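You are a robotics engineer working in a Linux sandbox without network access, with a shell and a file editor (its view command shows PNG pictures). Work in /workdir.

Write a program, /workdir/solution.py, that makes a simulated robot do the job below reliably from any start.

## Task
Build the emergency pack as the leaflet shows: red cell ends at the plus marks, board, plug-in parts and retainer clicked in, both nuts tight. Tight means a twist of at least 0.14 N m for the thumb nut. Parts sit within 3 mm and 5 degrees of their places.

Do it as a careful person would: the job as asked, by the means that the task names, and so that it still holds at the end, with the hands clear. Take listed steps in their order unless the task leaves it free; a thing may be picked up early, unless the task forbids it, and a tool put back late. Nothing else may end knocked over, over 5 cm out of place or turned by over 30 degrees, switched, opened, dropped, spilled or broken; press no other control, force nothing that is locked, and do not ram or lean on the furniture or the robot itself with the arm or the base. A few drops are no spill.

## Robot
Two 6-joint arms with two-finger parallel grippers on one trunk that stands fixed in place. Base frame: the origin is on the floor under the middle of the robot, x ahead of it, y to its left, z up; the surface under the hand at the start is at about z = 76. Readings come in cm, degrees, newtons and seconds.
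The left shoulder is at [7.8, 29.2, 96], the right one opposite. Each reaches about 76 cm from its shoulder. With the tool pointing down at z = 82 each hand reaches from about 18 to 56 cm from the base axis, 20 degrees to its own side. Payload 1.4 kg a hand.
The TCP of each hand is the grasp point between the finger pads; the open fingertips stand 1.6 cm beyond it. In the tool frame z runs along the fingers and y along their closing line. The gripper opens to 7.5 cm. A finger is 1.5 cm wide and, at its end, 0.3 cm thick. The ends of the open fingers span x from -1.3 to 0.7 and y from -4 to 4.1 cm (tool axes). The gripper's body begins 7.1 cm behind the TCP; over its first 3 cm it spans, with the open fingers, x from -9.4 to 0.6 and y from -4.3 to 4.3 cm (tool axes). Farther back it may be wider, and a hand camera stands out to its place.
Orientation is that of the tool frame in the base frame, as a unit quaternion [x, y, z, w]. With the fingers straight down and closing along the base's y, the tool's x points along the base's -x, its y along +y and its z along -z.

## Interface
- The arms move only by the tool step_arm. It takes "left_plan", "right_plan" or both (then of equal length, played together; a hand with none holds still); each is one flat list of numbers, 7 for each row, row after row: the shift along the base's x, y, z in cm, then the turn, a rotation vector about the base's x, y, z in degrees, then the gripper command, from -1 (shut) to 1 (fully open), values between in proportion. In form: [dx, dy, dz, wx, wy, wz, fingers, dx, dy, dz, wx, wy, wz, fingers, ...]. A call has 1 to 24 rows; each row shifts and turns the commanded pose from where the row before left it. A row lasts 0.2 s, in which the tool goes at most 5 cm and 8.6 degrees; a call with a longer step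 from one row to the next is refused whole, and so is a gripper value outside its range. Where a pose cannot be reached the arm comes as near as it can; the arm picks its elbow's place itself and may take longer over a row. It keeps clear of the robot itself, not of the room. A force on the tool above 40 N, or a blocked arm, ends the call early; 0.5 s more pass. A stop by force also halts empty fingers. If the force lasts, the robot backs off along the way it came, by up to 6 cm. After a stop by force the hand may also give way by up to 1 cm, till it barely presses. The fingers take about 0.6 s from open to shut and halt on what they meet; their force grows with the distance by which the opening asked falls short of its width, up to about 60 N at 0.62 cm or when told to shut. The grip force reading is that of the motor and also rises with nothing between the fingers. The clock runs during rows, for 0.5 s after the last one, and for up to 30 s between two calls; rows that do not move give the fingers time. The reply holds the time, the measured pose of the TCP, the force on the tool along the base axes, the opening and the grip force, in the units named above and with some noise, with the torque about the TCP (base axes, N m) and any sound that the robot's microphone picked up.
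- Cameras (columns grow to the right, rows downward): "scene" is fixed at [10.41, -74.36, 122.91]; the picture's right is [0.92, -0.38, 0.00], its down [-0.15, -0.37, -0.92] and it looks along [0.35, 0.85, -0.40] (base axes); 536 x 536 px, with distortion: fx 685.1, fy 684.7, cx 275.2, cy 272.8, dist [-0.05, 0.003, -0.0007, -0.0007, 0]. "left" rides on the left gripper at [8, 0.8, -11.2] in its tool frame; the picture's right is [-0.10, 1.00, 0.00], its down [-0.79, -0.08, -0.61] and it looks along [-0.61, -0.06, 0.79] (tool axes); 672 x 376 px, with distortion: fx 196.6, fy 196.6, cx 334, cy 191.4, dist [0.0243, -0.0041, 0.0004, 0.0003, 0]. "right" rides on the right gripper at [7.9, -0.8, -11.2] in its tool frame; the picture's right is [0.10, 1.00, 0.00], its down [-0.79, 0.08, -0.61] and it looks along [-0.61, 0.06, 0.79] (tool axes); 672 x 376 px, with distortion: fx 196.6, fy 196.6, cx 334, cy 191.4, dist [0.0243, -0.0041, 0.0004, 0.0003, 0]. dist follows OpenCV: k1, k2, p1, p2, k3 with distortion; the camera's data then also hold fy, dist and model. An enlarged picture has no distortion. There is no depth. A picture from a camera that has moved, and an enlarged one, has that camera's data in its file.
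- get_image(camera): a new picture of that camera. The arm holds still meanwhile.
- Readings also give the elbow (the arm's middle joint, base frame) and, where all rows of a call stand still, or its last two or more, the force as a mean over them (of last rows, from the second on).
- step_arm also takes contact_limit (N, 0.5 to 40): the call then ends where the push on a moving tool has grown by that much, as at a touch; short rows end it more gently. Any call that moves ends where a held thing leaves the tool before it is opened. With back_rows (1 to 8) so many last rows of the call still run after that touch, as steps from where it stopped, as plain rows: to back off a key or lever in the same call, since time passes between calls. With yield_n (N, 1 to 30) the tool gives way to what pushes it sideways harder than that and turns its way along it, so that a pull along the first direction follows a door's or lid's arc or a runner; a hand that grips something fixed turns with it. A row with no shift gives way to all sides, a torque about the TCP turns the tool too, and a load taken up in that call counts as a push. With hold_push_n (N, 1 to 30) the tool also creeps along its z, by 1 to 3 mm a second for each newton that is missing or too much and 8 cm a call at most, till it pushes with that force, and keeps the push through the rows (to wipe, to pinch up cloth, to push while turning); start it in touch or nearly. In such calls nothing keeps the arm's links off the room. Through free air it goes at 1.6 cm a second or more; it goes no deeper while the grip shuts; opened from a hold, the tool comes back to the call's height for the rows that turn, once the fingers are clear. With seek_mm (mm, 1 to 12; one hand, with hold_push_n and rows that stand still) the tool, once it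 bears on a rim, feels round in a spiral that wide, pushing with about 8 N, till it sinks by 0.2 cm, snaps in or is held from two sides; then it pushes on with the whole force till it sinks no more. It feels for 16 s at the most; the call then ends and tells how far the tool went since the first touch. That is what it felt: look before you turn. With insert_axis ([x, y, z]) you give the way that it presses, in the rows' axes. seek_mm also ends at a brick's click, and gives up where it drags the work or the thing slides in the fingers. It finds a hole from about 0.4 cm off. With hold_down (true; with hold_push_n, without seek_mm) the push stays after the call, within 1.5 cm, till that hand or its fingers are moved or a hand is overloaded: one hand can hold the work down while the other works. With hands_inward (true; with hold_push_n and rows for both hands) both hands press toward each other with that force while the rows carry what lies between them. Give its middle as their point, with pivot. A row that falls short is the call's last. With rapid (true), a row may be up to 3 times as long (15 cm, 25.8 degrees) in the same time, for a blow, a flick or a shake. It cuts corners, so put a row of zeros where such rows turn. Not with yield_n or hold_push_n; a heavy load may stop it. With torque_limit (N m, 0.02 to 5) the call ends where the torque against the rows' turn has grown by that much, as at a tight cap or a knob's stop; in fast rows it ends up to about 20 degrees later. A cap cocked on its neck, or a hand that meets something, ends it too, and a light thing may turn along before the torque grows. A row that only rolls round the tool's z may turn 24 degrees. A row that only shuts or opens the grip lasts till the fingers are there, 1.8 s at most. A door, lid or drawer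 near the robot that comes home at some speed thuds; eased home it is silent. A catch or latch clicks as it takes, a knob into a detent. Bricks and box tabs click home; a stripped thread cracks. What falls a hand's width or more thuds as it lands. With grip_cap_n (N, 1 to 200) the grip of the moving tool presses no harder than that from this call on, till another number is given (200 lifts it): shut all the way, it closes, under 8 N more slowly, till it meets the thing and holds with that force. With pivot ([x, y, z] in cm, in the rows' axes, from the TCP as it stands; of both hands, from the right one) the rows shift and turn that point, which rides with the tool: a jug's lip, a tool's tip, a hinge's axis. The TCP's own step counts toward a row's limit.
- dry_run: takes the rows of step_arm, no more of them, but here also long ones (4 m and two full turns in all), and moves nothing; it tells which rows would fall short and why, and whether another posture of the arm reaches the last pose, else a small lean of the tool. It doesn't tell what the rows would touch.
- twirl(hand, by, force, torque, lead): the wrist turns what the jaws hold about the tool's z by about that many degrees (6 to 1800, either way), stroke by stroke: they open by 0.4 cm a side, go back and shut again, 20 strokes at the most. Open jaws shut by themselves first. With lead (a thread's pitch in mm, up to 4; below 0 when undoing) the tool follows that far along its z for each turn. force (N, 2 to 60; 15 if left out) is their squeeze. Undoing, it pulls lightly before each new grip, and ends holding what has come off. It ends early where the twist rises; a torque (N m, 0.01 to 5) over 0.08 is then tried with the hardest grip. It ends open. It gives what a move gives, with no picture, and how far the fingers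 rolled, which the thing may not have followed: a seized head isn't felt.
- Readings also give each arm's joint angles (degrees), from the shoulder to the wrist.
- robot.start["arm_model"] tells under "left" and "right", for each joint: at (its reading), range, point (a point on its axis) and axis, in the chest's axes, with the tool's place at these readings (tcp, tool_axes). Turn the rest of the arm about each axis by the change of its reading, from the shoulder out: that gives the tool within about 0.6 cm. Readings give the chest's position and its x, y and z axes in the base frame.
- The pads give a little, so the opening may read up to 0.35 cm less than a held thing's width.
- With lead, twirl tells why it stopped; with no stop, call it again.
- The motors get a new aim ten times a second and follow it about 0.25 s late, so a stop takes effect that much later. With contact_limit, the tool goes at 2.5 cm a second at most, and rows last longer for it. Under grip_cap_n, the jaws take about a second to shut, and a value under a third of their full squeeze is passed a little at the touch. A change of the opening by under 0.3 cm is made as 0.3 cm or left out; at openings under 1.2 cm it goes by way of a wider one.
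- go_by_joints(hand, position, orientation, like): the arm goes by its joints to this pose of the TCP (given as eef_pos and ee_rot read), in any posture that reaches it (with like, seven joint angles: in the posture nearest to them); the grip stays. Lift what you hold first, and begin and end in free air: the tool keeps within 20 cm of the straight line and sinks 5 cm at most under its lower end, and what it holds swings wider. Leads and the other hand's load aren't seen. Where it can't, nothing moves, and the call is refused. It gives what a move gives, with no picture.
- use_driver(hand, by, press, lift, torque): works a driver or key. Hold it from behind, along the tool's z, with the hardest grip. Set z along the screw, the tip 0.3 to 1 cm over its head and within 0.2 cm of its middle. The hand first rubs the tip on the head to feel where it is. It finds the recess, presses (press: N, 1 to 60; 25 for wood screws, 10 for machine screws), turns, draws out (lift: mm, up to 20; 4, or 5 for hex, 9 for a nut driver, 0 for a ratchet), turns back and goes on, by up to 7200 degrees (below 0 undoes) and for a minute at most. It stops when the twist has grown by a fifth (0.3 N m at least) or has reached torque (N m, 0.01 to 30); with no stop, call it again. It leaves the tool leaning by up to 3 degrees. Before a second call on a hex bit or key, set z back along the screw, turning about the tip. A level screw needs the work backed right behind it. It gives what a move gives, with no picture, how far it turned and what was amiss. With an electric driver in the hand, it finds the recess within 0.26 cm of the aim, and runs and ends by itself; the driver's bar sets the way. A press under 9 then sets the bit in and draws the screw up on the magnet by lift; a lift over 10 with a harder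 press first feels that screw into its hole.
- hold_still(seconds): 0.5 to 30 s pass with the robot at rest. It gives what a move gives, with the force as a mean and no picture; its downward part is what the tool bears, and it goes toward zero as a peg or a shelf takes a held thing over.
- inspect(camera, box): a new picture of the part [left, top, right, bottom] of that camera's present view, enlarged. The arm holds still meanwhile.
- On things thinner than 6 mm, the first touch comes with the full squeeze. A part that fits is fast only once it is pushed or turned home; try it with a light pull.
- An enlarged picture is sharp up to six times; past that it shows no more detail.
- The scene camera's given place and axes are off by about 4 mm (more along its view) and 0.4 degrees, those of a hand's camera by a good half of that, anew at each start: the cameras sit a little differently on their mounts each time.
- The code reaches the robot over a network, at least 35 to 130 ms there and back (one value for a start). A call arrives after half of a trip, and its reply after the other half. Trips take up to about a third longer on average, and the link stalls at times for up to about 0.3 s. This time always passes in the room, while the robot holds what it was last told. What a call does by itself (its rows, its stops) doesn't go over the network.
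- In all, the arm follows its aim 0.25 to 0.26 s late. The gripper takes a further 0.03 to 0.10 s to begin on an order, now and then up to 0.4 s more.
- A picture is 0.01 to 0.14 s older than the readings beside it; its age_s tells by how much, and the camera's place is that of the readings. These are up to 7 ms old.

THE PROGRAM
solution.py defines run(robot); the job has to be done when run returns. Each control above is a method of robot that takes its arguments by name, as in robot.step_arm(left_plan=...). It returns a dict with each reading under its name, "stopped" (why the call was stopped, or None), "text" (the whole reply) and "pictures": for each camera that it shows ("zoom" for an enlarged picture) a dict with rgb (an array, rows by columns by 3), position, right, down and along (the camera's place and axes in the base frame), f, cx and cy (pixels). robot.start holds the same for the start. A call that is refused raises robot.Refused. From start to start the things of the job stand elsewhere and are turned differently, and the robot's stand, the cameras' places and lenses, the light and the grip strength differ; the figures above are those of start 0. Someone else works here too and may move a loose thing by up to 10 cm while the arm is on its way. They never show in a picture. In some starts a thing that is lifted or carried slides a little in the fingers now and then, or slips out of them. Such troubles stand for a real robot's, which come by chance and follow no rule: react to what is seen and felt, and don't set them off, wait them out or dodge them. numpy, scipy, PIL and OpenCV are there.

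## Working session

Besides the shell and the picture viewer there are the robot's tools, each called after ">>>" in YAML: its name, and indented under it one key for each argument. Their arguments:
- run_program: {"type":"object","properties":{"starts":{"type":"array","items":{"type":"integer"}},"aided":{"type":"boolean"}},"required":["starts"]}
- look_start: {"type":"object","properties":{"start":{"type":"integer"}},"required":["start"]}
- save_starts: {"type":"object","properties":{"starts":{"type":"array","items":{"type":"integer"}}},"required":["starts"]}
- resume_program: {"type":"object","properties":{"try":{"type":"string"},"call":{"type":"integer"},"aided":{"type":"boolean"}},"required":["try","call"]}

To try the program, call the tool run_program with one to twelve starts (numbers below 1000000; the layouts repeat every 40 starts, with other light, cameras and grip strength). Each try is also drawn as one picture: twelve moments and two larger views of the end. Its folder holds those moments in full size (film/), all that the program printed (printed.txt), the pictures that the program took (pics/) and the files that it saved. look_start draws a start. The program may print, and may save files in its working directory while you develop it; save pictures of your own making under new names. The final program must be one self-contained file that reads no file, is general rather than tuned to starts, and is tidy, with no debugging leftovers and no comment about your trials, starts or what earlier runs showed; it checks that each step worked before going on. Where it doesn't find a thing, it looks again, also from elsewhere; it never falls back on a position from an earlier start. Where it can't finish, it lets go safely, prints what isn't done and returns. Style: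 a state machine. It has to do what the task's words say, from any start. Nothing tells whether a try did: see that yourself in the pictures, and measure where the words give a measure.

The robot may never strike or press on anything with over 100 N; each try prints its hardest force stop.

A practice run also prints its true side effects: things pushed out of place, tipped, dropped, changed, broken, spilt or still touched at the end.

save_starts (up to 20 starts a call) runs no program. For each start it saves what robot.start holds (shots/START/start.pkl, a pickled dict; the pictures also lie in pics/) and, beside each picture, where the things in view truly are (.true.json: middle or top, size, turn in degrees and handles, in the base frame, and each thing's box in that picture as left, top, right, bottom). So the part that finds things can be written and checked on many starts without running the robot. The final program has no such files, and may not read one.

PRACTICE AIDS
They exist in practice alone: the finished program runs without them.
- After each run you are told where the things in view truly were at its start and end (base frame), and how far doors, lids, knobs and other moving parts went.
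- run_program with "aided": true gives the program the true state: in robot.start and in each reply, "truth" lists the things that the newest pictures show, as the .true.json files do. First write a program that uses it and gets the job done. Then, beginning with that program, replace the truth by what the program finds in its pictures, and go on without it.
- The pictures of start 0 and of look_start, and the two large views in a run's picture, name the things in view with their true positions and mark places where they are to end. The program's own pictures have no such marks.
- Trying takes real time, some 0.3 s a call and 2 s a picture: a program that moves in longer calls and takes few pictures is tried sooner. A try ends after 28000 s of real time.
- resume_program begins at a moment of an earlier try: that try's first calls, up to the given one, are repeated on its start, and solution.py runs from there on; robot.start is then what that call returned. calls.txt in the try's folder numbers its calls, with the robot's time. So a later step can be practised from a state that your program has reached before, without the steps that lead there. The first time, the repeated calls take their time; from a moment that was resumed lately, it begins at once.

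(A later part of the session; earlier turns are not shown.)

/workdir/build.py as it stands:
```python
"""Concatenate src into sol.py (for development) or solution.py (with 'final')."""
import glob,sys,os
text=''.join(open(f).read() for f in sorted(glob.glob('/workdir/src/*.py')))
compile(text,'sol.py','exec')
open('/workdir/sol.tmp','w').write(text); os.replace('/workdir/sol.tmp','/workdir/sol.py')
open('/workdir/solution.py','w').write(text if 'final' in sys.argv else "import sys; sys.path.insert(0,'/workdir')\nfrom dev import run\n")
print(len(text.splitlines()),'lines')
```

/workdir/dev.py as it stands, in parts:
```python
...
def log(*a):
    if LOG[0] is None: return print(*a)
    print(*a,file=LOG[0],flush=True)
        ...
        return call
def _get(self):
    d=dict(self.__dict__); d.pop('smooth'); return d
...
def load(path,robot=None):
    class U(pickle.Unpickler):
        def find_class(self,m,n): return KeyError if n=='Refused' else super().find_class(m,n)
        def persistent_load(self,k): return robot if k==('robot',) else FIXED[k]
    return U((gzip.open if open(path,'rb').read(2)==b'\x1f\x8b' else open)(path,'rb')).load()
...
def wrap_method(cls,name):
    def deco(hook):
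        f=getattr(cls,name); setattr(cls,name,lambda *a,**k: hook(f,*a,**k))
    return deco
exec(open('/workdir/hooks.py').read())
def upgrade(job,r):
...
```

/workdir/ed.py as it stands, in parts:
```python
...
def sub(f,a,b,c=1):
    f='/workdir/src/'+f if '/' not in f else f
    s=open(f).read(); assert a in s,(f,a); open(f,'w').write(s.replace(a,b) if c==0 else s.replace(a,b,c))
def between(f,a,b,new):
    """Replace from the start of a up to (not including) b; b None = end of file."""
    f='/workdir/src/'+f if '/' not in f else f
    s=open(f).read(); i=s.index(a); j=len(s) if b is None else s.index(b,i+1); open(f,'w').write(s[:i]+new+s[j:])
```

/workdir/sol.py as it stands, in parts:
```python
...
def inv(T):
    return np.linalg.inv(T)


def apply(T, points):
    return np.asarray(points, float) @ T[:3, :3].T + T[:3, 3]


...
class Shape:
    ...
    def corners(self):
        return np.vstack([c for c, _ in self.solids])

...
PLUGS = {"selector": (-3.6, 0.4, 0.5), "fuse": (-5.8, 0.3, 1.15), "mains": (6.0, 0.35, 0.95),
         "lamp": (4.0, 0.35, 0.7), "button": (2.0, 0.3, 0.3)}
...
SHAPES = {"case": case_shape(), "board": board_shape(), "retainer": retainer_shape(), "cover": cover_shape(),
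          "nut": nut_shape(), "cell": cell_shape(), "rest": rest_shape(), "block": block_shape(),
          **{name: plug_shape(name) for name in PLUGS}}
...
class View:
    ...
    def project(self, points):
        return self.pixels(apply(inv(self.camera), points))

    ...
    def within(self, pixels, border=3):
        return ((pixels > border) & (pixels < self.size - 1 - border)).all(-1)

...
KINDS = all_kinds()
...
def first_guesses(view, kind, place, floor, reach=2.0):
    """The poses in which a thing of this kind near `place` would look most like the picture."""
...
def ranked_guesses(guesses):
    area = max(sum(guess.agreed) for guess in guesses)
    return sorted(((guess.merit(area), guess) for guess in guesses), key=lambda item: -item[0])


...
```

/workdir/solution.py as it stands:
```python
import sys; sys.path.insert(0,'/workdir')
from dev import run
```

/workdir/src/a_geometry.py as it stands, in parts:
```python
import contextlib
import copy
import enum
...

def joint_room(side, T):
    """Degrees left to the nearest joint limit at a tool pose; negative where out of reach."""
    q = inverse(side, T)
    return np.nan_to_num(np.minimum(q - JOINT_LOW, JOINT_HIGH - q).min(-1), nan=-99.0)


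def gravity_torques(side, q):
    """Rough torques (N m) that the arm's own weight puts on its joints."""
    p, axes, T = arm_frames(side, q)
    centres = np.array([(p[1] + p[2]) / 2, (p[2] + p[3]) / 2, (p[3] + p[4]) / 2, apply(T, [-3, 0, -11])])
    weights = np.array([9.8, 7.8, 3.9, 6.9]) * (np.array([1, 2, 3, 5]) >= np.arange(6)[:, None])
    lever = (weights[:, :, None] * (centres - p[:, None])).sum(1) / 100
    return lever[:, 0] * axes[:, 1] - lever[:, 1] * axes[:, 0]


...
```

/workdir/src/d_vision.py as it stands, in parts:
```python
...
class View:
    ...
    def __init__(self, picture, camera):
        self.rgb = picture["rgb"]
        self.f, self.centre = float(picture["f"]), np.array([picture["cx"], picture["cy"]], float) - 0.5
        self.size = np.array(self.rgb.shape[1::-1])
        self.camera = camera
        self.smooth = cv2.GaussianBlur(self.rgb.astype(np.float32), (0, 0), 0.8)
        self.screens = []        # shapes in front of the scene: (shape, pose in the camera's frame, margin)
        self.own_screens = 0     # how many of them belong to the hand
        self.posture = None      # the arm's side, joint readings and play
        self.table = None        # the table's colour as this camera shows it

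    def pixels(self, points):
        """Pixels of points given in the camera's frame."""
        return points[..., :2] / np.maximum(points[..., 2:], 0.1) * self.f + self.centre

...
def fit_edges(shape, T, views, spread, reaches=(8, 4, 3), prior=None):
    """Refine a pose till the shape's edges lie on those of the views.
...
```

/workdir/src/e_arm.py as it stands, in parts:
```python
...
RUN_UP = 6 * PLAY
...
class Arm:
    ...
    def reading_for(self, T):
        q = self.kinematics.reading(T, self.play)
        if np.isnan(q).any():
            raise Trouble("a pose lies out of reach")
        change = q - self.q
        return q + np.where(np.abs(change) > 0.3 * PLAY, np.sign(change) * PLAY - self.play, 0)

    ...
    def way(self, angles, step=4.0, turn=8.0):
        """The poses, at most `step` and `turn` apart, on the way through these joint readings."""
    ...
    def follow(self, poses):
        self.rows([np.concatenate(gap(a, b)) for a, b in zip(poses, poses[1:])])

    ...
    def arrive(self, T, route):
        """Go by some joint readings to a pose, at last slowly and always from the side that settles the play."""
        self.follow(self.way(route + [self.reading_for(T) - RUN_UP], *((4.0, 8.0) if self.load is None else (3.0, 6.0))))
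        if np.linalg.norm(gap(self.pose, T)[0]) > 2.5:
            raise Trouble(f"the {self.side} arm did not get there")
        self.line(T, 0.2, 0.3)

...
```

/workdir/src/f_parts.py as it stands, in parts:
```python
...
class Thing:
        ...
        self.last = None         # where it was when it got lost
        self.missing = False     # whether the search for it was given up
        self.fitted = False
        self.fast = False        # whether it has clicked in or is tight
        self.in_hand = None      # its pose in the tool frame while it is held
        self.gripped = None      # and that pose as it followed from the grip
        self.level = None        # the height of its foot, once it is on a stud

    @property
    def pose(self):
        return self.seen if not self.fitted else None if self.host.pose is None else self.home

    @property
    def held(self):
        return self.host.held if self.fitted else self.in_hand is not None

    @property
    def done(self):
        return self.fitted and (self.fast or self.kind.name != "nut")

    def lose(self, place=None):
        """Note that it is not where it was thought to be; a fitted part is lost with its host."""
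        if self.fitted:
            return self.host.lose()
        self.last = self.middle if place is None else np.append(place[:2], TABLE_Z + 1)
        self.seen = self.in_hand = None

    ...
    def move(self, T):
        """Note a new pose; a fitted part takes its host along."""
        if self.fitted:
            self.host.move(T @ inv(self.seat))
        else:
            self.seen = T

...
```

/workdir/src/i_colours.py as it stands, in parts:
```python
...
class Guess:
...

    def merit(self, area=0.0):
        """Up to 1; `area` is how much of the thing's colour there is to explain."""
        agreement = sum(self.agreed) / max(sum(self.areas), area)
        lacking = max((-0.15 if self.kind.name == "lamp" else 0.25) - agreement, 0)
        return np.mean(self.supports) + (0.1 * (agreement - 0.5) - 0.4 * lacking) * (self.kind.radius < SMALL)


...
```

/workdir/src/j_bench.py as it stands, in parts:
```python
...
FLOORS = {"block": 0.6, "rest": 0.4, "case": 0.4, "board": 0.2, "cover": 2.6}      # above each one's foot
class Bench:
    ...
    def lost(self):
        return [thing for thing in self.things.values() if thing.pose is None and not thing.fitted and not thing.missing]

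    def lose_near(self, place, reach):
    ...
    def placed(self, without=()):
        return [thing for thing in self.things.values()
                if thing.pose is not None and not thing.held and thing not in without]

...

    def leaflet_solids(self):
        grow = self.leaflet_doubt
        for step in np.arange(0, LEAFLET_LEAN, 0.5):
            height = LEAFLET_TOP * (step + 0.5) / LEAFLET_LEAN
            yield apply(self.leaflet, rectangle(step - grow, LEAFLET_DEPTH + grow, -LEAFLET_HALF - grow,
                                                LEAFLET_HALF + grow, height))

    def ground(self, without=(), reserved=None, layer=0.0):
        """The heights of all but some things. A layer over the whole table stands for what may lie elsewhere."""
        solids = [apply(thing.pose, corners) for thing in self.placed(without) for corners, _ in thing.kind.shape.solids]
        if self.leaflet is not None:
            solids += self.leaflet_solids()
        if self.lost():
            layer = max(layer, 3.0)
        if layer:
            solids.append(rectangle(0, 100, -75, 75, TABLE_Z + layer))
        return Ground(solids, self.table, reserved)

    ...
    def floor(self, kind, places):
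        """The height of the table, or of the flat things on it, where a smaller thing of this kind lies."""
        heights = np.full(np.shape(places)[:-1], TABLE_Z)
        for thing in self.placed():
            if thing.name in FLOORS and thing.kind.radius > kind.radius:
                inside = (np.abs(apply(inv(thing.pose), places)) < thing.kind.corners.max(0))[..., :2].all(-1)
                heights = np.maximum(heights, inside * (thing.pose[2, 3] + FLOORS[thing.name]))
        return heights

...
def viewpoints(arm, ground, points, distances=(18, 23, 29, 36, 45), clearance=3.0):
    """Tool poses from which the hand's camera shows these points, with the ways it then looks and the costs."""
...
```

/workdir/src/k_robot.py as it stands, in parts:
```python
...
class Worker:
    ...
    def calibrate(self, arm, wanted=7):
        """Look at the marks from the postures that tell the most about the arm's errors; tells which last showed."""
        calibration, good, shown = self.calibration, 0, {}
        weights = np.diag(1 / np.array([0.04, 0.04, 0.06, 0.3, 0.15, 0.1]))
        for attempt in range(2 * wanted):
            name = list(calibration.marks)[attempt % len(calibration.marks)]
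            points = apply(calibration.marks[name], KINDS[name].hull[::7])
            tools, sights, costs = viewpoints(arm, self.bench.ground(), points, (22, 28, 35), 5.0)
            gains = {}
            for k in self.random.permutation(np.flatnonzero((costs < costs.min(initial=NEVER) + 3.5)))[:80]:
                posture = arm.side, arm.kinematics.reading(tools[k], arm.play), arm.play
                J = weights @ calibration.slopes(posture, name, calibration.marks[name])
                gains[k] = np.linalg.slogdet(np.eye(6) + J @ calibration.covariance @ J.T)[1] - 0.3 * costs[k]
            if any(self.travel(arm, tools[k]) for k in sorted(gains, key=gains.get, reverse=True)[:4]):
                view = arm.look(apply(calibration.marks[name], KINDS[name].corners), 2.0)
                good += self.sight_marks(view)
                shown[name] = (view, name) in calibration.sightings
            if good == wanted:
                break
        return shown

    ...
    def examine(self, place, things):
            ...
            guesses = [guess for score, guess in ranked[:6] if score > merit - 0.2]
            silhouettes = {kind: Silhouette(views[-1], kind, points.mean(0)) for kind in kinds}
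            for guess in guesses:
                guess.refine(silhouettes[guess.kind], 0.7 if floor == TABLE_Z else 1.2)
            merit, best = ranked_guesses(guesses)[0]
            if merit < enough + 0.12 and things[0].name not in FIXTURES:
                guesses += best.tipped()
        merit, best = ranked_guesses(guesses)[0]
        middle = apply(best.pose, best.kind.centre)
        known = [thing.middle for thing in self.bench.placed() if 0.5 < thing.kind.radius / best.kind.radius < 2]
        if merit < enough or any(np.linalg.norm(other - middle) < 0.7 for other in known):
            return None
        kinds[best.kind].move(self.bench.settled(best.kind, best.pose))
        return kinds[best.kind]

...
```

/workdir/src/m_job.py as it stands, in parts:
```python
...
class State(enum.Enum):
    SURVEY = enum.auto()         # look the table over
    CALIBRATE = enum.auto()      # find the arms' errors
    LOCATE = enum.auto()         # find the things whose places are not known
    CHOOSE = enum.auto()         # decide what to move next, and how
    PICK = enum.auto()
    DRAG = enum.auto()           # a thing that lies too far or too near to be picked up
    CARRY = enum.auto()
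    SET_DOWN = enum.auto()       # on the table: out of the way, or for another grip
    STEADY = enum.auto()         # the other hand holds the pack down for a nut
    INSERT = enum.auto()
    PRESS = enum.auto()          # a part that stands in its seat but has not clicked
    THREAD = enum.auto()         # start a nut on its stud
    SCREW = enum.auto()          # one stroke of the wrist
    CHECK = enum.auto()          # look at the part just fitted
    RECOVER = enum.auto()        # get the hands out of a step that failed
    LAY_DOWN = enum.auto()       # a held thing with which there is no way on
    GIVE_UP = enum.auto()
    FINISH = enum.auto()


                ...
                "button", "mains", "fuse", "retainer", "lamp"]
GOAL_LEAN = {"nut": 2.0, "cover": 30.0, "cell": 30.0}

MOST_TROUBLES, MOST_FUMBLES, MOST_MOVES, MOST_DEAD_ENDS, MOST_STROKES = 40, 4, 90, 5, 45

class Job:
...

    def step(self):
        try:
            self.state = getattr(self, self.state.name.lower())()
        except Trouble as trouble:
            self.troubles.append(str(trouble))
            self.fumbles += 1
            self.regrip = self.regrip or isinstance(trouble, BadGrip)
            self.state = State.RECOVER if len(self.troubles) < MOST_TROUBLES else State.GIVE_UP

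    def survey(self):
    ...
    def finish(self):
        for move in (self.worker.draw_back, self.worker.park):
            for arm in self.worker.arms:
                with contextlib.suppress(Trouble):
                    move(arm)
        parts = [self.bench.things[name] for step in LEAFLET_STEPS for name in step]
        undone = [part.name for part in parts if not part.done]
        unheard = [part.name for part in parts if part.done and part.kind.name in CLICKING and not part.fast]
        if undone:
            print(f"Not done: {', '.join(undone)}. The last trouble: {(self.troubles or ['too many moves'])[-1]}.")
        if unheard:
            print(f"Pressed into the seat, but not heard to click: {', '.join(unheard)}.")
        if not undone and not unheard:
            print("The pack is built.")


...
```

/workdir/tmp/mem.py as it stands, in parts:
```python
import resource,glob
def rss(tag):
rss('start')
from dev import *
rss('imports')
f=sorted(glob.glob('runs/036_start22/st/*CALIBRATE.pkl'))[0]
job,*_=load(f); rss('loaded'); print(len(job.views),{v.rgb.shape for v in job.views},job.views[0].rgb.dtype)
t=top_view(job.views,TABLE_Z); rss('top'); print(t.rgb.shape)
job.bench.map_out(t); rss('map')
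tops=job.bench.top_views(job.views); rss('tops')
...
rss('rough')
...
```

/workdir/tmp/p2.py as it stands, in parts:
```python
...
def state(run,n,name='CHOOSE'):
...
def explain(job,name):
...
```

```bash
cd /workdir && grep -n -E "TROUBLE|found selector|view .*sele" runs/034_start43/log.txt | cut -c1-170 | sed -n 1,40p; echo; grep -h -B1 "  found \(sel\|fuse\|mains\|lamp\|button\)" runs/03[46]*/log.txt | grep "view" | awk '{print $3,$4,$5,$6}' | sort -k4 | awk '$1!="lamp"' | head -30
```

```text
43:    view 17 sele 0.84 s0.79 a0.97 d0 | sele 0.83 s0.78 a0.98 d0 | sele 0.73 s0.72 a0.76 d93 | sele 0.63 s0.63 a0.50 d119
44:    view 18 sele 0.81 s0.75 a0.87 d0 | sele 0.81 s0.75 a0.88 d0 | sele 0.55 s0.36 a0.66 d93
45:  found selector [40.05 41.66 77.2 ] up [-1. -0.  0.] yaw x/y -105 -15 err [-0.55 -0.14 -0.  ] (true yaw 76.0 tilt 90)
71:  TROUBLE the board is not where it was
96:  TROUBLE the board does not show in the hand
165:  TROUBLE the left arm was stopped in row 22 (left hand): the held thing left the tool; the commanded pose is now the measured one
171:    view 52 sele -0.61 s0.04 a-1.00 d0 | sele -0.61 s0.04 a-1.00 d93 | sele -0.62 s0.03 a-1.00 d91 | sele -0.62 s0.03 a-1.00 d113
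177:    view 53 sele -0.58 s0.07 a-1.00 d0 | sele -0.58 s0.07 a-1.00 d179 | sele -0.59 s0.06 a-1.00 d92 | sele -0.59 s0.06 a-1.00 d177
180:    view 54 sele -0.60 s0.05 a-1.00 d0 | sele -0.60 s0.05 a-1.00 d107 | sele -0.60 s0.05 a-1.00 d125 | sele -0.61 s0.04 a-1.00 d74
182:    view 55 sele 0.65 s0.76 a0.10 d0 | sele 0.44 s0.64 a-0.10 d88 | sele 0.41 s0.60 a-0.08 d85 | sele 0.39 s0.48 a0.11 d90
183:    view 56 sele 0.74 s0.87 a0.20 d0
184:  found selector [37.11  5.14 77.8 ] up [0. 0. 1.] yaw x/y 95 -175 err [ 47.31 -46.26  77.1 ] (true yaw -129.0 tilt 90)
192:  TROUBLE the fingers did not close on the selector
197:    view 58 sele 0.70 s0.75 a0.19 d0 | sele 0.68 s0.68 a0.44 d7 | sele 0.64 s0.65 a0.41 d119 | sele 0.55 s0.59 a0.21 d87
198:    view 59 sele 0.60 s0.49 a0.35 d0 | sele 0.52 s0.40 a0.12 d7 | sele 0.46 s0.42 a0.33 d179 | sele 0.43 s0.35 a0.24 d86
199:  found selector [37.04  5.09 77.8 ] up [0.14 0.   0.99] yaw x/y 95 -175 err [ 47.24 -46.31  77.1 ] (true yaw -129.0 tilt 90)
206:  TROUBLE the fingers did not close on the selector
211:    view 61 sele 0.62 s0.88 a-0.23 d0 | sele 0.44 s0.61 a-0.05 d91 | sele 0.43 s0.76 a-0.35 d82 | sele 0.36 s0.70 a-0.39 d93
212:    view 62 sele 0.59 s0.54 a0.29 d0 | sele 0.45 s0.54 a0.13 d84 | sele 0.37 s0.33 a0.26 d91
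213:    view 63 sele 0.55 s0.80 a-0.32 d0 | sele 0.55 s0.81 a-0.28 d7 | sele 0.54 s0.76 a-0.34 d4 | sele 0.54 s0.76 a-0.32 d1
214:    view 64 sele 0.49 s0.76 a-0.52 d0 | sele 0.47 s0.74 a-0.52 d1 | sele 0.46 s0.67 a-0.55 d7 | sele 0.46 s0.68 a-0.55 d7
216:    view 65 sele 0.81 s0.87 a0.16 d0 | sele 0.68 s0.69 a0.31 d90 | sele 0.65 s0.69 a0.23 d1 | sele 0.62 s0.70 a0.15 d90
217:    view 66 sele 0.75 s0.66 a0.37 d0 | sele 0.60 s0.56 a0.37 d1 | sele 0.58 s0.51 a0.21 d90 | sele 0.53 s0.40 a0.37 d90
218:  found selector [37.19  5.07 77.8 ] up [ 0. -0.  1.] yaw x/y 95 -175 err [ 47.39 -46.33  77.1 ] (true yaw -129.0 tilt 90)
225:  TROUBLE the fingers did not close on the selector
230:    view 68 sele 0.77 s0.85 a0.14 d0 | sele 0.69 s0.71 a0.27 d10 | sele 0.55 s0.55 a0.43 d119 | sele 0.54 s0.57 a0.25 d90
231:    view 69 sele 0.62 s0.48 a0.29 d0 | sele 0.59 s0.60 a0.06 d10
232:    view 70 sele 0.58 s0.72 a-0.09 d0 | sele 0.50 s0.45 a-0.17 d14 | sele 0.48 s0.52 a-0.16 d10 | sele 0.42 s0.36 a-0.18 d17
233:    view 71 sele 0.62 s0.88 a-0.51 d0 | sele 0.56 s0.94 a-0.51 d2 | sele 0.55 s0.88 a-0.49 d8 | sele 0.51 s0.92 a-0.46 d9
234:  found selector [36.88  5.09 77.8 ] up [-0.01  0.17  0.98] yaw x/y 95 -175 err [ 47.08 -46.31  77.1 ] (true yaw -129.0 tilt 90)
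241:  TROUBLE the fingers did not close on the selector
246:    view 73 sele 0.69 s0.72 a0.26 d0 | sele 0.57 s0.58 a0.42 d115 | sele 0.55 s0.57 a0.37 d171 | sele 0.55 s0.55 a0.43 d171
247:    view 74 sele 0.68 s0.69 a0.26 d0 | sele 0.49 s0.44 a0.29 d171 | sele 0.48 s0.40 a0.32 d115 | sele 0.47 s0.42 a0.29 d171
248:  found selector [37.04  4.86 77.8 ] up [-0.08  0.02  1.  ] yaw x/y 94 -176 err [ 47.24 -46.54  77.1 ] (true yaw -129.0 tilt 90)
255:  TROUBLE the fingers did not close on the selector
260:    view 76 sele 0.77 s0.82 a0.19 d0 | sele 0.73 s0.75 a0.27 d90 | sele 0.61 s0.68 a0.17 d90 | sele 0.61 s0.63 a0.28 d3
261:    view 77 sele 0.64 s0.50 a0.30 d0 | sele 0.59 s0.54 a0.37 d90 | sele 0.58 s0.43 a0.41 d89 | sele 0.55 s0.51 a0.30 d3
262:  found selector [37.04  5.1  77.8 ] up [-0.  0.  1.] yaw x/y 95 -175 err [ 47.24 -46.3   77.1 ] (true yaw -129.0 tilt 90)
269:  TROUBLE the fingers did not close on the selector
274:    view 79 sele 0.67 s0.70 a0.24 d0 | sele 0.57 s0.58 a0.41 d116 | sele 0.56 s0.57 a0.42 d172 | sele 0.53 s0.56 a0.26 d90

sele 0.60 s0.78 a-0.25
sele 0.60 s0.91 a-0.37
sele 0.62 s0.88 a-0.51
sele 0.55 s0.83 a-0.54
sele 0.63 s0.76 a0.01
sele 0.69 s0.80 a0.14
sele 0.70 s0.78 a0.15
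sele 0.71 s0.79 a0.15
butt 0.34 s0.23 a0.16
sele 0.63 s0.76 a0.16
sele 0.71 s0.80 a0.18
sele 0.76 s0.90 a0.19
sele 0.74 s0.87 a0.20
sele 0.68 s0.62 a0.22
sele 0.69 s0.64 a0.23
sele 0.66 s0.61 a0.24
sele 0.66 s0.69 a0.25
sele 0.73 s0.72 a0.25
sele 0.68 s0.69 a0.26
sele 0.69 s0.71 a0.26
sele 0.77 s0.83 a0.27
sele 0.72 s0.78 a0.28
sele 0.75 s0.83 a0.28
sele 0.70 s0.79 a0.29
sele 0.64 s0.50 a0.30
sele 0.73 s0.79 a0.30
sele 0.70 s0.71 a0.31
sele 0.74 s0.80 a0.31
butt 0.71 s0.63 a0.35
sele 0.60 s0.49 a0.35
```

```bash
cd /workdir && sed -n 15,30p src/h_calibration.py; sed -n 110,305p src/d_vision.py
```

```text
    view.screens = screens
    return inv(fit.pose) @ view.camera if fit.support > 0.7 else None


def rough_sightings(view):
    """The best fits of the case and the cover in a picture from an arm whose errors are not known yet."""
    found = {}
    for name, T in white_bars(view):
        starts = [T @ pose([0, aside, up]) for aside, up in ((0, 0), (0.6, 0), (-0.6, 0), (0, -1.2), (0, 1.2))]
        found.setdefault(name, []).extend(fit_edges(SHAPES[name], start, [view], [2, 2, 1.5, 2.5, 2.5, 4], (10, 6, 4, 3))
                                          for start in starts)
    return {name: max(fits, key=lambda fit: fit.support) for name, fits in found.items()}


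class Calibration:
    """Finds both arms' errors from pictures of things that lie flat on the table."""
def distinct(pixels, normals, ranks, spacing):
    """Which edge points have no stronger edge running so close that the two blur into one."""
    first, second = cKDTree(pixels).query_pairs(0.6 * spacing + EDGE_BLUR, output_type="ndarray").T
    apart = pixels[second] - pixels[first]
    across = np.abs((apart * normals[first]).sum(1))
    merged = (np.abs((normals[first] * normals[second]).sum(1)) > 0.9) & (across < EDGE_BLUR)
    merged &= np.linalg.norm(apart, axis=1) ** 2 - across ** 2 < (0.6 * spacing) ** 2
    keep = np.ones(len(pixels), bool)
    keep[first[merged & (ranks[first] < ranks[second] - 0.1)]] = False
    keep[second[merged & (ranks[second] < ranks[first] - 0.1)]] = False
    return keep


def edge_points(shape, T, view, spacing=6.0, most=900):
    """The distinct edge points of a shape, with their pixels and normals in the view."""
    index, fraction = visible_edges(shape, T, view, spacing, most)
    points, directions = shape.points(index, fraction)
    eye = apply(inv(T), view.camera[:3, 3])
    points = points + shape.insets(index, eye)
    pixels, normals = edge_pixels(points, directions, T, view)
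    keep = distinct(pixels, normals, shape.ranks(index, eye), spacing)
    return points[keep], pixels[keep], normals[keep]


def edge_pixels(points, directions, T, view):
    """Pixels of edge points, and the normals of their edges in the picture."""
    M = inv(view.camera) @ T
    pixels = view.pixels(apply(M, points))
    along = view.pixels(apply(M, points + 0.01 * directions)) - pixels
    along /= np.linalg.norm(along, axis=1)[:, None] + 1e-9
    return pixels, np.column_stack([-along[:, 1], along[:, 0]])


def edge_candidates(view, pixels, normals, reach):
    """Offsets along the normals at which the picture has an edge, and their weights."""
    steps = np.arange(-reach - 2, reach + 3, dtype=float)
    tangents = np.column_stack([normals[:, 1], -normals[:, 0]])
    line = pixels[:, None] + steps[None, :, None] * normals[:, None]
    rows = [view.colours(line + k * tangents[:, None]) for k in (-1.5, 0, 1.5)]
    profile = sum(rows) / 3
    across = np.sqrt(((profile[:, 2:] - profile[:, :-2]) ** 2).mean(2)) / 2
    lengthwise = np.sqrt(((rows[2] - rows[0])[:, 1:-1] ** 2).mean(2)) / 3
    before, here, after = across[:, :-2], across[:, 1:-1], across[:, 2:]
    peak = (here >= before) & (here > after) & (lengthwise[:, 1:-1] < 0.6 * here)
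    offsets = steps[2:-2] + 0.5 * (before - after) / np.minimum(before - 2 * here + after, -1e-6) * peak
    strength = here / (profile[:, 2:-2].mean(2) + 25.0)
    return offsets, peak * strength ** 2 / (strength ** 2 + EDGE_CONTRAST ** 2)


def nudge(T, step):
    """A pose moved by a shift and a turn in its own axes."""
    return T @ pose(step[:3], rot(step[3:]))


class Fit:
    """A pose found in pictures, the share of the edges that agree, and its information matrix."""

    def __init__(self, T, support=0.0, information=None):
        self.pose, self.support, self.information = T, support, information


def fit_edges(shape, T, views, spread, reaches=(8, 4, 3), prior=None):
    """Refine a pose till the shape's edges lie on those of the views.

    `spread` tells how far, along and about its own axes, it may lie from `prior`. The shape may swell a little.
    """
    prior = T if prior is None else prior
    stiffness = np.eye(7) / SIZE_DOUBT ** 2
    stiffness[:6, :6] = np.diag(1.0 / np.square(spread)) if np.ndim(spread) == 1 else np.linalg.inv(spread)
    result, swell = Fit(T, information=stiffness[:6, :6]), 0.0
    low, high = shape.corners().min(0), shape.corners().max(0)
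    for reach in reaches:
        found = []
        for view in views:
            points, pixels, normals = edge_points(shape, T, view)
            if len(points) >= 6:
                found.append((view, points, pixels, normals) + edge_candidates(view, pixels, normals, reach))
        if not found:
            return result
        for width in (0.6 * reach, 0.45 * reach, 0.33 * reach, 0.25 * reach):
            width = max(width, 0.8)
            off = inv(prior) @ T
            H, g = stiffness.copy(), -stiffness @ np.concatenate([off[:3, 3], rotvec(off), [swell]])
            agree, crossing = [], []
            for view, points, pixels, normals, offsets, weights in found:
                M, outward = inv(view.camera) @ T, (2 * points - low - high) / (high - low).max()
                seen = apply(M, points + swell * outward)
                errors = offsets - ((view.pixels(seen) - pixels) * normals).sum(1)[:, None]
                merit = weights / (1 + (errors / width) ** 2) ** 2
                best = np.arange(len(points)), merit.argmax(1)
                error, weight = errors[best], merit[best]
                pull = np.column_stack([normals, -(normals * seen[:, :2]).sum(1) / seen[:, 2]])
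                pull = (pull * view.f / seen[:, 2:]) @ M[:3, :3]
                J = np.column_stack([pull, np.radians(np.cross(points, pull)), (pull * outward).sum(1)])
                J[points[:, 2] >= shape.round_from, 5] = 0
                weight = weight * min(0.5, 60.0 / len(points))
                H += J.T @ (J * weight[:, None])
                g += J.T @ (weight * error)
                agree.append(weights[best] * np.exp(-0.5 * (error / 1.5) ** 2))
                crossing.append(pull[:, 0] ** 2 / (pull ** 2).sum(1))
            step = np.linalg.solve(H, g)
            T, swell = nudge(T, step[:6]), swell + step[6]
        agree, crossing = np.concatenate(agree), np.concatenate(crossing)
        lengthwise = (agree @ crossing + 0.5) / (crossing.sum() + 0.5) if high[0] - low[0] > LONG else 1.0
        result = Fit(T, min(agree.mean(), lengthwise + 0.1), H[:6, :6] - np.outer(H[6, :6], H[6, :6]) / H[6, 6])
    return result


def search_edges(shape, poses, view, reach, slack=3.0, keep=3, axes=(X, Y)):
    """The best of the given poses, with their scores; each is tried with shifts of up to `reach` along two axes."""
    maps = view.slopes(round(slack))
    ranked = []
    for T in poses:
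        points, pixels, normals = edge_points(shape, T, view, 8.0, 200)
        if len(points) < 6:
            continue
        bins = np.round(np.arctan2(normals[:, 1], normals[:, 0]) * 8 / math.pi).astype(int) % 8
        placed = apply(T, points)
        first, second = (view.project(placed + 0.1 * axis) * 10 - pixels * 10 for axis in axes)
        step = max(0.9 * slack / np.median(np.maximum(np.hypot(*first.T), np.hypot(*second.T))), reach / 30)
        line = np.arange(-math.ceil(reach / step), math.ceil(reach / step) + 1) * step
        shifts = grid(line, line)
        shifts = shifts[np.hypot(*shifts.T) <= reach + step / 2]
        at = pixels + shifts[:, :1, None] * first + shifts[:, 1:, None] * second
        u, v = (np.clip(at[..., k] + 0.5, 0, view.size[k] - 1).astype(np.int32) for k in (0, 1))
        scores = maps[bins, v, u].mean(1)
        best = scores.argmax()
        ranked.append((float(scores[best]), shifted(T, shifts[best] @ np.array(axes))))
    ranked.sort(key=lambda item: -item[0])
    return ranked[:keep]


def across_sight(view, point):
    """Two axes square to the line of sight to a point."""
    sight = unit(point - view.camera[:3, 3])
    first = unit(np.cross(view.camera[:3, 1], sight))
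    return first, np.cross(sight, first)


def find_shape(shape, T, view, spread, reach):
    """The best fit of a shape to a picture, within about `reach` of pose T."""
    axes = across_sight(view, apply(T, shape.corners().mean(0)))
    slack = max(3.0, reach * view.scale(T[:3, 3]) / 12)
    starts = [T] + [start for _, start in search_edges(shape, [T], view, reach, slack, 1, axes)]
    fits = [fit_edges(shape, start, [view], spread, (int(3 * slack), int(2 * slack), 4, 3), T) for start in starts]
    return max(fits, key=lambda fit: fit.support)


def find_large_shape(shape, T, view, spread, reach=1.5):
    """The best fit of a large shape that lies flat: searched for repeatedly, as its many edges lead a fit astray."""
    best = fit_edges(shape, T, [view], spread, (4, 4, 3))
    for again in (False, True, True):
        start = best.pose if again else T
        middle = view.on_plane(view.centre, start[2, 3] + 1)
        turned = [pose(middle, rz(angle)) @ pose(-middle) @ start for angle in (0, -0.8, 0.8, -1.6, 1.6)]
        fits = [fit_edges(shape, found, [view], spread, (6, 4, 4, 3), T)
                for _, found in search_edges(shape, turned, view, 0.6 if again else reach, keep=2)]
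        before, best = best, max([best] + fits, key=lambda fit: fit.support)
        if again and best.support < before.support + 0.02:
            break
    return best


def find_spin(shape, T, view):
    """The pose of a round thing with a square foot, spun as far as the view shows the foot's edges."""
    along = unit(np.diff(view.project(apply(T, [0 * Z, Z])), axis=0)[0])

    def score(spin):
        points, pixels, normals = edge_points(shape, T @ pose(rotation=rz(spin)), view, 1.5, 3000)
        foot = points[:, 2] < shape.round_from
        if foot.sum() < 3:
            return 0.0
        offsets, weights = edge_candidates(view, pixels[foot], normals[foot], 4)
        errors = offsets - np.linspace(-2, 2, 9)[:, None, None] * (normals[foot] @ along)[:, None]
        return ((weights * np.exp(-0.5 * (errors / 0.7) ** 2)).max(2) - 0.4).sum(1).max()

    spins = np.arange(-45, 45, 1.5)
    scores = ndimage.gaussian_filter1d([score(spin) for spin in spins], 1.0, mode="wrap")
    return T @ pose(rotation=rz(spins[scores.argmax()] * (scores.max() > 3.5)))


def wrong_way_up(T, view):
    """Whether a slanting view shows a nut's collar on top though this pose has it below, or the other way round."""
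    if abs(T[2, 2]) < 0.8 or abs(unit(T[:3, 3] - view.camera[:3, 3]) @ T[:3, 2]) > 0.96:
        return False
    face = T @ (pose(1.3 * Z) if T[2, 2] > 0 else pose(0.36 * Z, rx(180)))
    return (fit_edges(COLLAR, face, [view], [0.04] * 3 + [1.0] * 3, (4, 3)).support > 0.4) == (T[2, 2] > 0)


def spread_about(T, centre, shifts, turns, axes=np.eye(3)):
    """Covariance, in the own axes of pose T, of shifts along given axes and turns about them at `centre`."""
    R = T[:3, :3]
    J = np.zeros((6, 6))
    J[:3, :3] = J[3:, 3:] = R.T @ axes
    J[:3, 3:] = R.T @ np.radians(np.cross(axes.T, T[:3, 3] - centre)).T
    return J @ np.diag(np.square(np.append(shifts * np.ones(3), turns * np.ones(3)))) @ J.T
```

```bash
cd /workdir && cat > tmp/own.py <<'E'
from dev import *
import glob
for run in sorted(glob.glob('runs/036_start2[2456]')):
    for tag in ['seat_board','seat_lamp','seat_button']:
        f=sorted(glob.glob(f'{run}/dbg/*{tag}.pkl'))[-1]
        view,items=load(f); shape,T=items[0]; view.screens=view.screens[:view.own_screens]
        name=tag[5:]
        B=T if name=='board' else T@inv(pose([PLUGS[name][0],0,0.3]))
        out=[]
        for n,(x,_,_) in PLUGS.items():
            if name!='board' and n!=name: continue
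            H=B@pose([x,0,0.3]); k=KINDS[n]; place=apply(H,k.centre)
            if not view.within(view.project(place),30): continue
            G=first_guesses(view,k,place,H[2,3]-0.1,2.0)
            m,g=ranked_guesses(G)[0]
            out.append(f'{n} m{m:.2f} s{g.supports[-1]:.2f} a{g.agreed[-1]/g.areas[-1]:.2f} d{np.linalg.norm((apply(g.pose,k.centre)-place)[:2]):.1f}')
        print(run[-2:],tag,' | '.join(out))
E
./py tmp/own.py
```

```text
22 seat_board selector m0.52 s0.73 a-0.10 d0.3 | fuse m0.54 s0.72 a-0.08 d3.1 | mains m0.71 s0.74 a0.24 d0.4 | lamp m0.52 s0.54 a0.31 d2.9 | button m0.70 s0.72 a0.35 d0.3
22 seat_lamp lamp m0.72 s0.76 a0.07 d0.0
22 seat_button button m0.87 s0.83 a0.96 d0.1
24 seat_board selector m0.55 s0.75 a-0.10 d2.6 | fuse m0.63 s0.79 a-0.00 d2.4 | mains m0.49 s0.77 a-0.25 d0.2 | lamp m0.44 s0.50 a-0.10 d2.5 | button m0.34 s0.56 a-0.13 d0.5
24 seat_lamp lamp m0.71 s0.77 a-0.10 d0.0
24 seat_button button m0.91 s0.87 a0.95 d0.1
25 seat_board selector m0.78 s0.83 a0.18 d0.6 | fuse m0.57 s0.75 a-0.07 d0.7 | mains m0.43 s0.70 a-0.25 d0.8 | lamp m0.24 s0.29 a0.02 d2.8 | button m0.34 s0.39 a0.20 d1.8
25 seat_lamp lamp m0.71 s0.77 a-0.06 d0.0
25 seat_button button m0.88 s0.85 a0.97 d0.1
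26 seat_board selector m0.81 s0.90 a0.13 d0.4 | fuse m0.54 s0.86 a-0.33 d0.1 | mains m0.24 s0.77 a-0.77 d0.3 | lamp m0.47 s0.49 a0.24 d3.3 | button m0.60 s0.60 a0.53 d2.4
26 seat_lamp lamp m0.78 s0.83 a0.05 d0.0
26 seat_button button m0.94 s0.90 a0.95 d0.0
```

```bash
cd /workdir && cat > tmp/e.py <<'E'
from ed import *
sub('a_geometry.py','import contextlib\nimport copy','''"""Builds the emergency pack in the leaflet's order, as a state machine (see `State` and `Job` at the end).

The hands' cameras do all the finding: edge models of the things are fitted to enlarged pictures. The case and the
cover first serve as marks from which each arm's errors are worked out. Each part is then measured before it is
gripped, in the hand together with its seat, and once more in the seat; clicks are listened for and the nuts' twist
is felt. A step that fails raises `Trouble`, after which the hands draw back and what is in doubt is looked for anew.
"""

import contextlib
import copy''')
between('a_geometry.py','def joint_room(','def gravity_torques(','')
sub('d_vision.py','''        self.smooth = cv2.GaussianBlur(self.rgb.astype(np.float32), (0, 0), 0.8)
''','')
sub('d_vision.py','''    def pixels(self, points):
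        """Pixels of points given''','''    @property
    @functools.lru_cache(maxsize=4)
    def smooth(self):
        return cv2.GaussianBlur(self.rgb.astype(np.float32), (0, 0), 0.8)

    def pixels(self, points):
        """Pixels of points given''')
sub('e_arm.py','''        self.follow(self.way(route + [self.reading_for(T) - RUN_UP], *((4.0, 8.0) if self.load is None else (3.0, 6.0))))
''','''        step, turn = (4.0, 8.0) if self.load is None else (3.0, 6.0)
        self.follow(self.way(route + [self.reading_for(T) - RUN_UP], step, turn))
''')
sub('h_calibration.py','''        found.setdefault(name, []).extend(fit_edges(SHAPES[name], start, [view], [2, 2, 1.5, 2.5, 2.5, 4], (10, 6, 4, 3))
                                          for start in starts)
''','''        fits = [fit_edges(SHAPES[name], start, [view], [2, 2, 1.5, 2.5, 2.5, 4], (10, 6, 4, 3)) for start in starts]
        found.setdefault(name, []).extend(fits)
''')
sub('j_bench.py','''        return [thing for thing in self.things.values() if thing.pose is None and not thing.fitted and not thing.missing]
''','''        return [thing for thing in self.things.values() if thing.pose is None and not (thing.fitted or thing.missing)]
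''')
sub('j_bench.py','''        solids = [apply(thing.pose, corners) for thing in self.placed(without) for corners, _ in thing.kind.shape.solids]
''','''        solids = [apply(thing.pose, corners)
                  for thing in self.placed(without) for corners, _ in thing.kind.shape.solids]
''')
sub('k_robot.py','''            tools, sights, costs = viewpoints(arm, self.bench.ground(), points, (22, 28, 35), 5.0)''','''            tools, _, costs = viewpoints(arm, self.bench.ground(), points, (22, 28, 35), 5.0)''')
sub('i_colours.py','''    def merit(self, area=0.0):
        """Up to 1; `area` is how much of the thing's colour there is to explain."""
        agreement = sum(self.agreed) / max(sum(self.areas), area)
''','''    def agreement(self, area=0.0):
        """How well the colours agree, up to 1; `area` is how much of the thing's colour there is to explain."""
        return sum(self.agreed) / max(sum(self.areas), area)

    def merit(self, area):
        agreement = self.agreement(area)
''')
sub('k_robot.py','''        middle = apply(best.pose, best.kind.centre)
        known = [thing.middle for thing in self.bench.placed() if 0.5 < thing.kind.radius / best.kind.radius < 2]
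        if merit < enough or any(np.linalg.norm(other - middle) < 0.7 for other in known):
''','''        if merit < enough or self.bench.mistaken(best):
''')
sub('j_bench.py','''    def leaflet_solids(self):''','''    def mistaken(self, guess):
        """Whether a guess is only a thing that is known already, or the coloured frame of a plug's empty socket."""
        kind, board = guess.kind, self.things["board"]
        middle = apply(guess.pose, kind.centre)
        if kind.name in PLUGS and kind.name != "lamp" and board.pose is not None and guess.agreement() < 0.5:
            if board.covers(middle):
                return True
        return any(np.linalg.norm(thing.middle - middle) < 0.7
                   for thing in self.placed() if 0.5 < thing.kind.radius / kind.radius < 2)

    def leaflet_solids(self):''')
sub('j_bench.py','''                inside = (np.abs(apply(inv(thing.pose), places)) < thing.kind.corners.max(0))[..., :2].all(-1)
                heights = np.maximum(heights, inside * (thing.pose[2, 3] + FLOORS[thing.name]))
''','''                heights = np.maximum(heights, thing.covers(places) * (thing.pose[2, 3] + FLOORS[thing.name]))
''')
sub('f_parts.py','''    def lose(self, place=None):''','''    def covers(self, places):
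        """Whether places lie within the outline of this thing, which lies flat."""
        return (np.abs(apply(inv(self.pose), places)) < self.kind.corners.max(0))[..., :2].all(-1)

    def lose(self, place=None):''')
sub('m_job.py','''    GIVE_UP = enum.auto()
    FINISH = enum.auto()
''','''    GIVE_UP = enum.auto()        # put down whatever is held
    FINISH = enum.auto()         # take the hands clear
    REPORT = enum.auto()
''')
sub('m_job.py','''MOST_TROUBLES, MOST_FUMBLES''','''WINDING_DOWN = {State.GIVE_UP: State.FINISH, State.FINISH: State.REPORT, State.REPORT: None}

MOST_TROUBLES, MOST_FUMBLES''')
sub('m_job.py','''"cell": 30.0}

WINDING''','''"cell": 30.0}
WINDING''')
sub('m_job.py','''    def step(self):
        try:
            self.state = getattr(self, self.state.name.lower())()
        except Trouble as trouble:
''','''    def step(self):
        """Run the present state. A reckoning that breaks down on a poor picture counts like any other trouble."""
        try:
            self.state = getattr(self, self.state.name.lower())()
        except Exception as trouble:
''')
sub('m_job.py','''            self.state = State.RECOVER if len(self.troubles) < MOST_TROUBLES else State.GIVE_UP
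''','''            way_on = State.RECOVER if len(self.troubles) < MOST_TROUBLES else State.GIVE_UP
            self.state = WINDING_DOWN.get(self.state, way_on)
''')
sub('m_job.py','''                    move(arm)
        parts =''','''                    move(arm)
        return State.REPORT

    def report(self):
        parts =''')
E
PYTHONPATH=. python3 tmp/e.py && python3 - <<'E'
s=open('/workdir/dev.py').read()
a=s.index('def _get(self):'); b=s.index('FIXED=')
open('/workdir/dev.py','w').write(s[:a]+s[b:])
h=open('/workdir/hooks.py').read()
h+='''
def _logged(f,self):
    try: return f(self)
    except Trouble: raise
    except Exception: log('  FAULT',traceback.format_exc()); print('FAULT',traceback.format_exc()[-400:]); raise
for _s in State: wrap_method(Job,_s.name.lower())(_logged)
'''
open('/workdir/hooks.py','w').write(h)
E
python3 build.py && awk 'length>120{print FILENAME":"FNR": "length}' src/*.py; ./py tmp/mem.py | tr '\n' ' '; grep -n "merit(" src/*.py hooks.py; sed -n '/def gravity_torques/,-0p' src/a_geometry.py 2>/dev/null | head -0; grep -n -B4 "def gravity_torques" src/a_geometry.py
```

```text
3139 lines
start ['12264', '12264'] imports ['86164', '86164'] loaded ['111640', '111640'] 30 {(378, 672, 3)} uint8 top ['154876', '119648'] (340, 540, 3) map ['165280', '125224'] tops ['165628', '165628'] rough ['167272', '167272'] selector ['178072', '178072'] fuse ['178072', '178072'] mains ['178072', '178072'] lamp ['178072', '178072'] button ['188432', '153680'] retainer ['188432', '178072'] cell ['188432', '178072'] nut ['198928', '153680'] board ['198928', '153684'] cover ['198928', '155652'] case ['198928', '178176'] src/i_colours.py:255:    def merit(self, area):
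src/i_colours.py:288:    return sorted(((guess.merit(area), guess) for guess in guesses), key=lambda item: -item[0])
159-    q3 = bend - math.atan2(FOREARM[0], FOREARM[2])
160-    return np.degrees(np.stack([s * azimuth, q2, q3, pitch - q2 - q3, math.pi / 2 + s * swing, s * roll], -1))
161-
162-
163:def gravity_torques(side, q):
```

```bash
cd /workdir && sed -n 75,92p src/i_colours.py; python3 build.py final && cp solution.py final_v1.py && rm -rf runs/00* runs/01* runs/02[0-6]* 2>/dev/null; df -h /workdir | tail -1
```

```text
        pixels = view.pixels(seen).astype(np.float32)
        shown = (cv2.remap(view.clear(), pixels, None, cv2.INTER_NEAREST) > 0) & (seen[..., 2] > 1)
        shown &= view.camera[2, 3] - z > 0.4 * np.linalg.norm(seen, axis=2)
        colours = (cv2.remap(view.rgb, pixels, None, cv2.INTER_LINEAR)[shown] + 8.0) * (grey + 8) / (view.table + 8) - 8
        layer[shown] = np.clip(colours, 0, 254)
        counts += shown
    layers.sort(axis=0, kind="stable")
    middle = sum(np.take_along_axis(layers, k[None, :, :, None], 0)[0] / 2
                 for k in (np.maximum(counts - 1, 0) // 2, np.minimum(counts // 2, len(views) - 1)))
    picture["rgb"] = np.where(counts[..., None] > 0, middle, grey).astype(np.uint8)
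    top = View(picture, camera)
    top.table = grey
    return top


def best_matches(top, values, boxes, headings):
    """Scores and poses at which weighted boxes (x0, x1, y0, y1, weight) gather the most of a top view's values."""
    values = cv2.resize(np.float32(values), None, fx=0.5, fy=0.5, interpolation=cv2.INTER_AREA)
3139 lines
/dev/vda        252G   20G   62G  25% /
```

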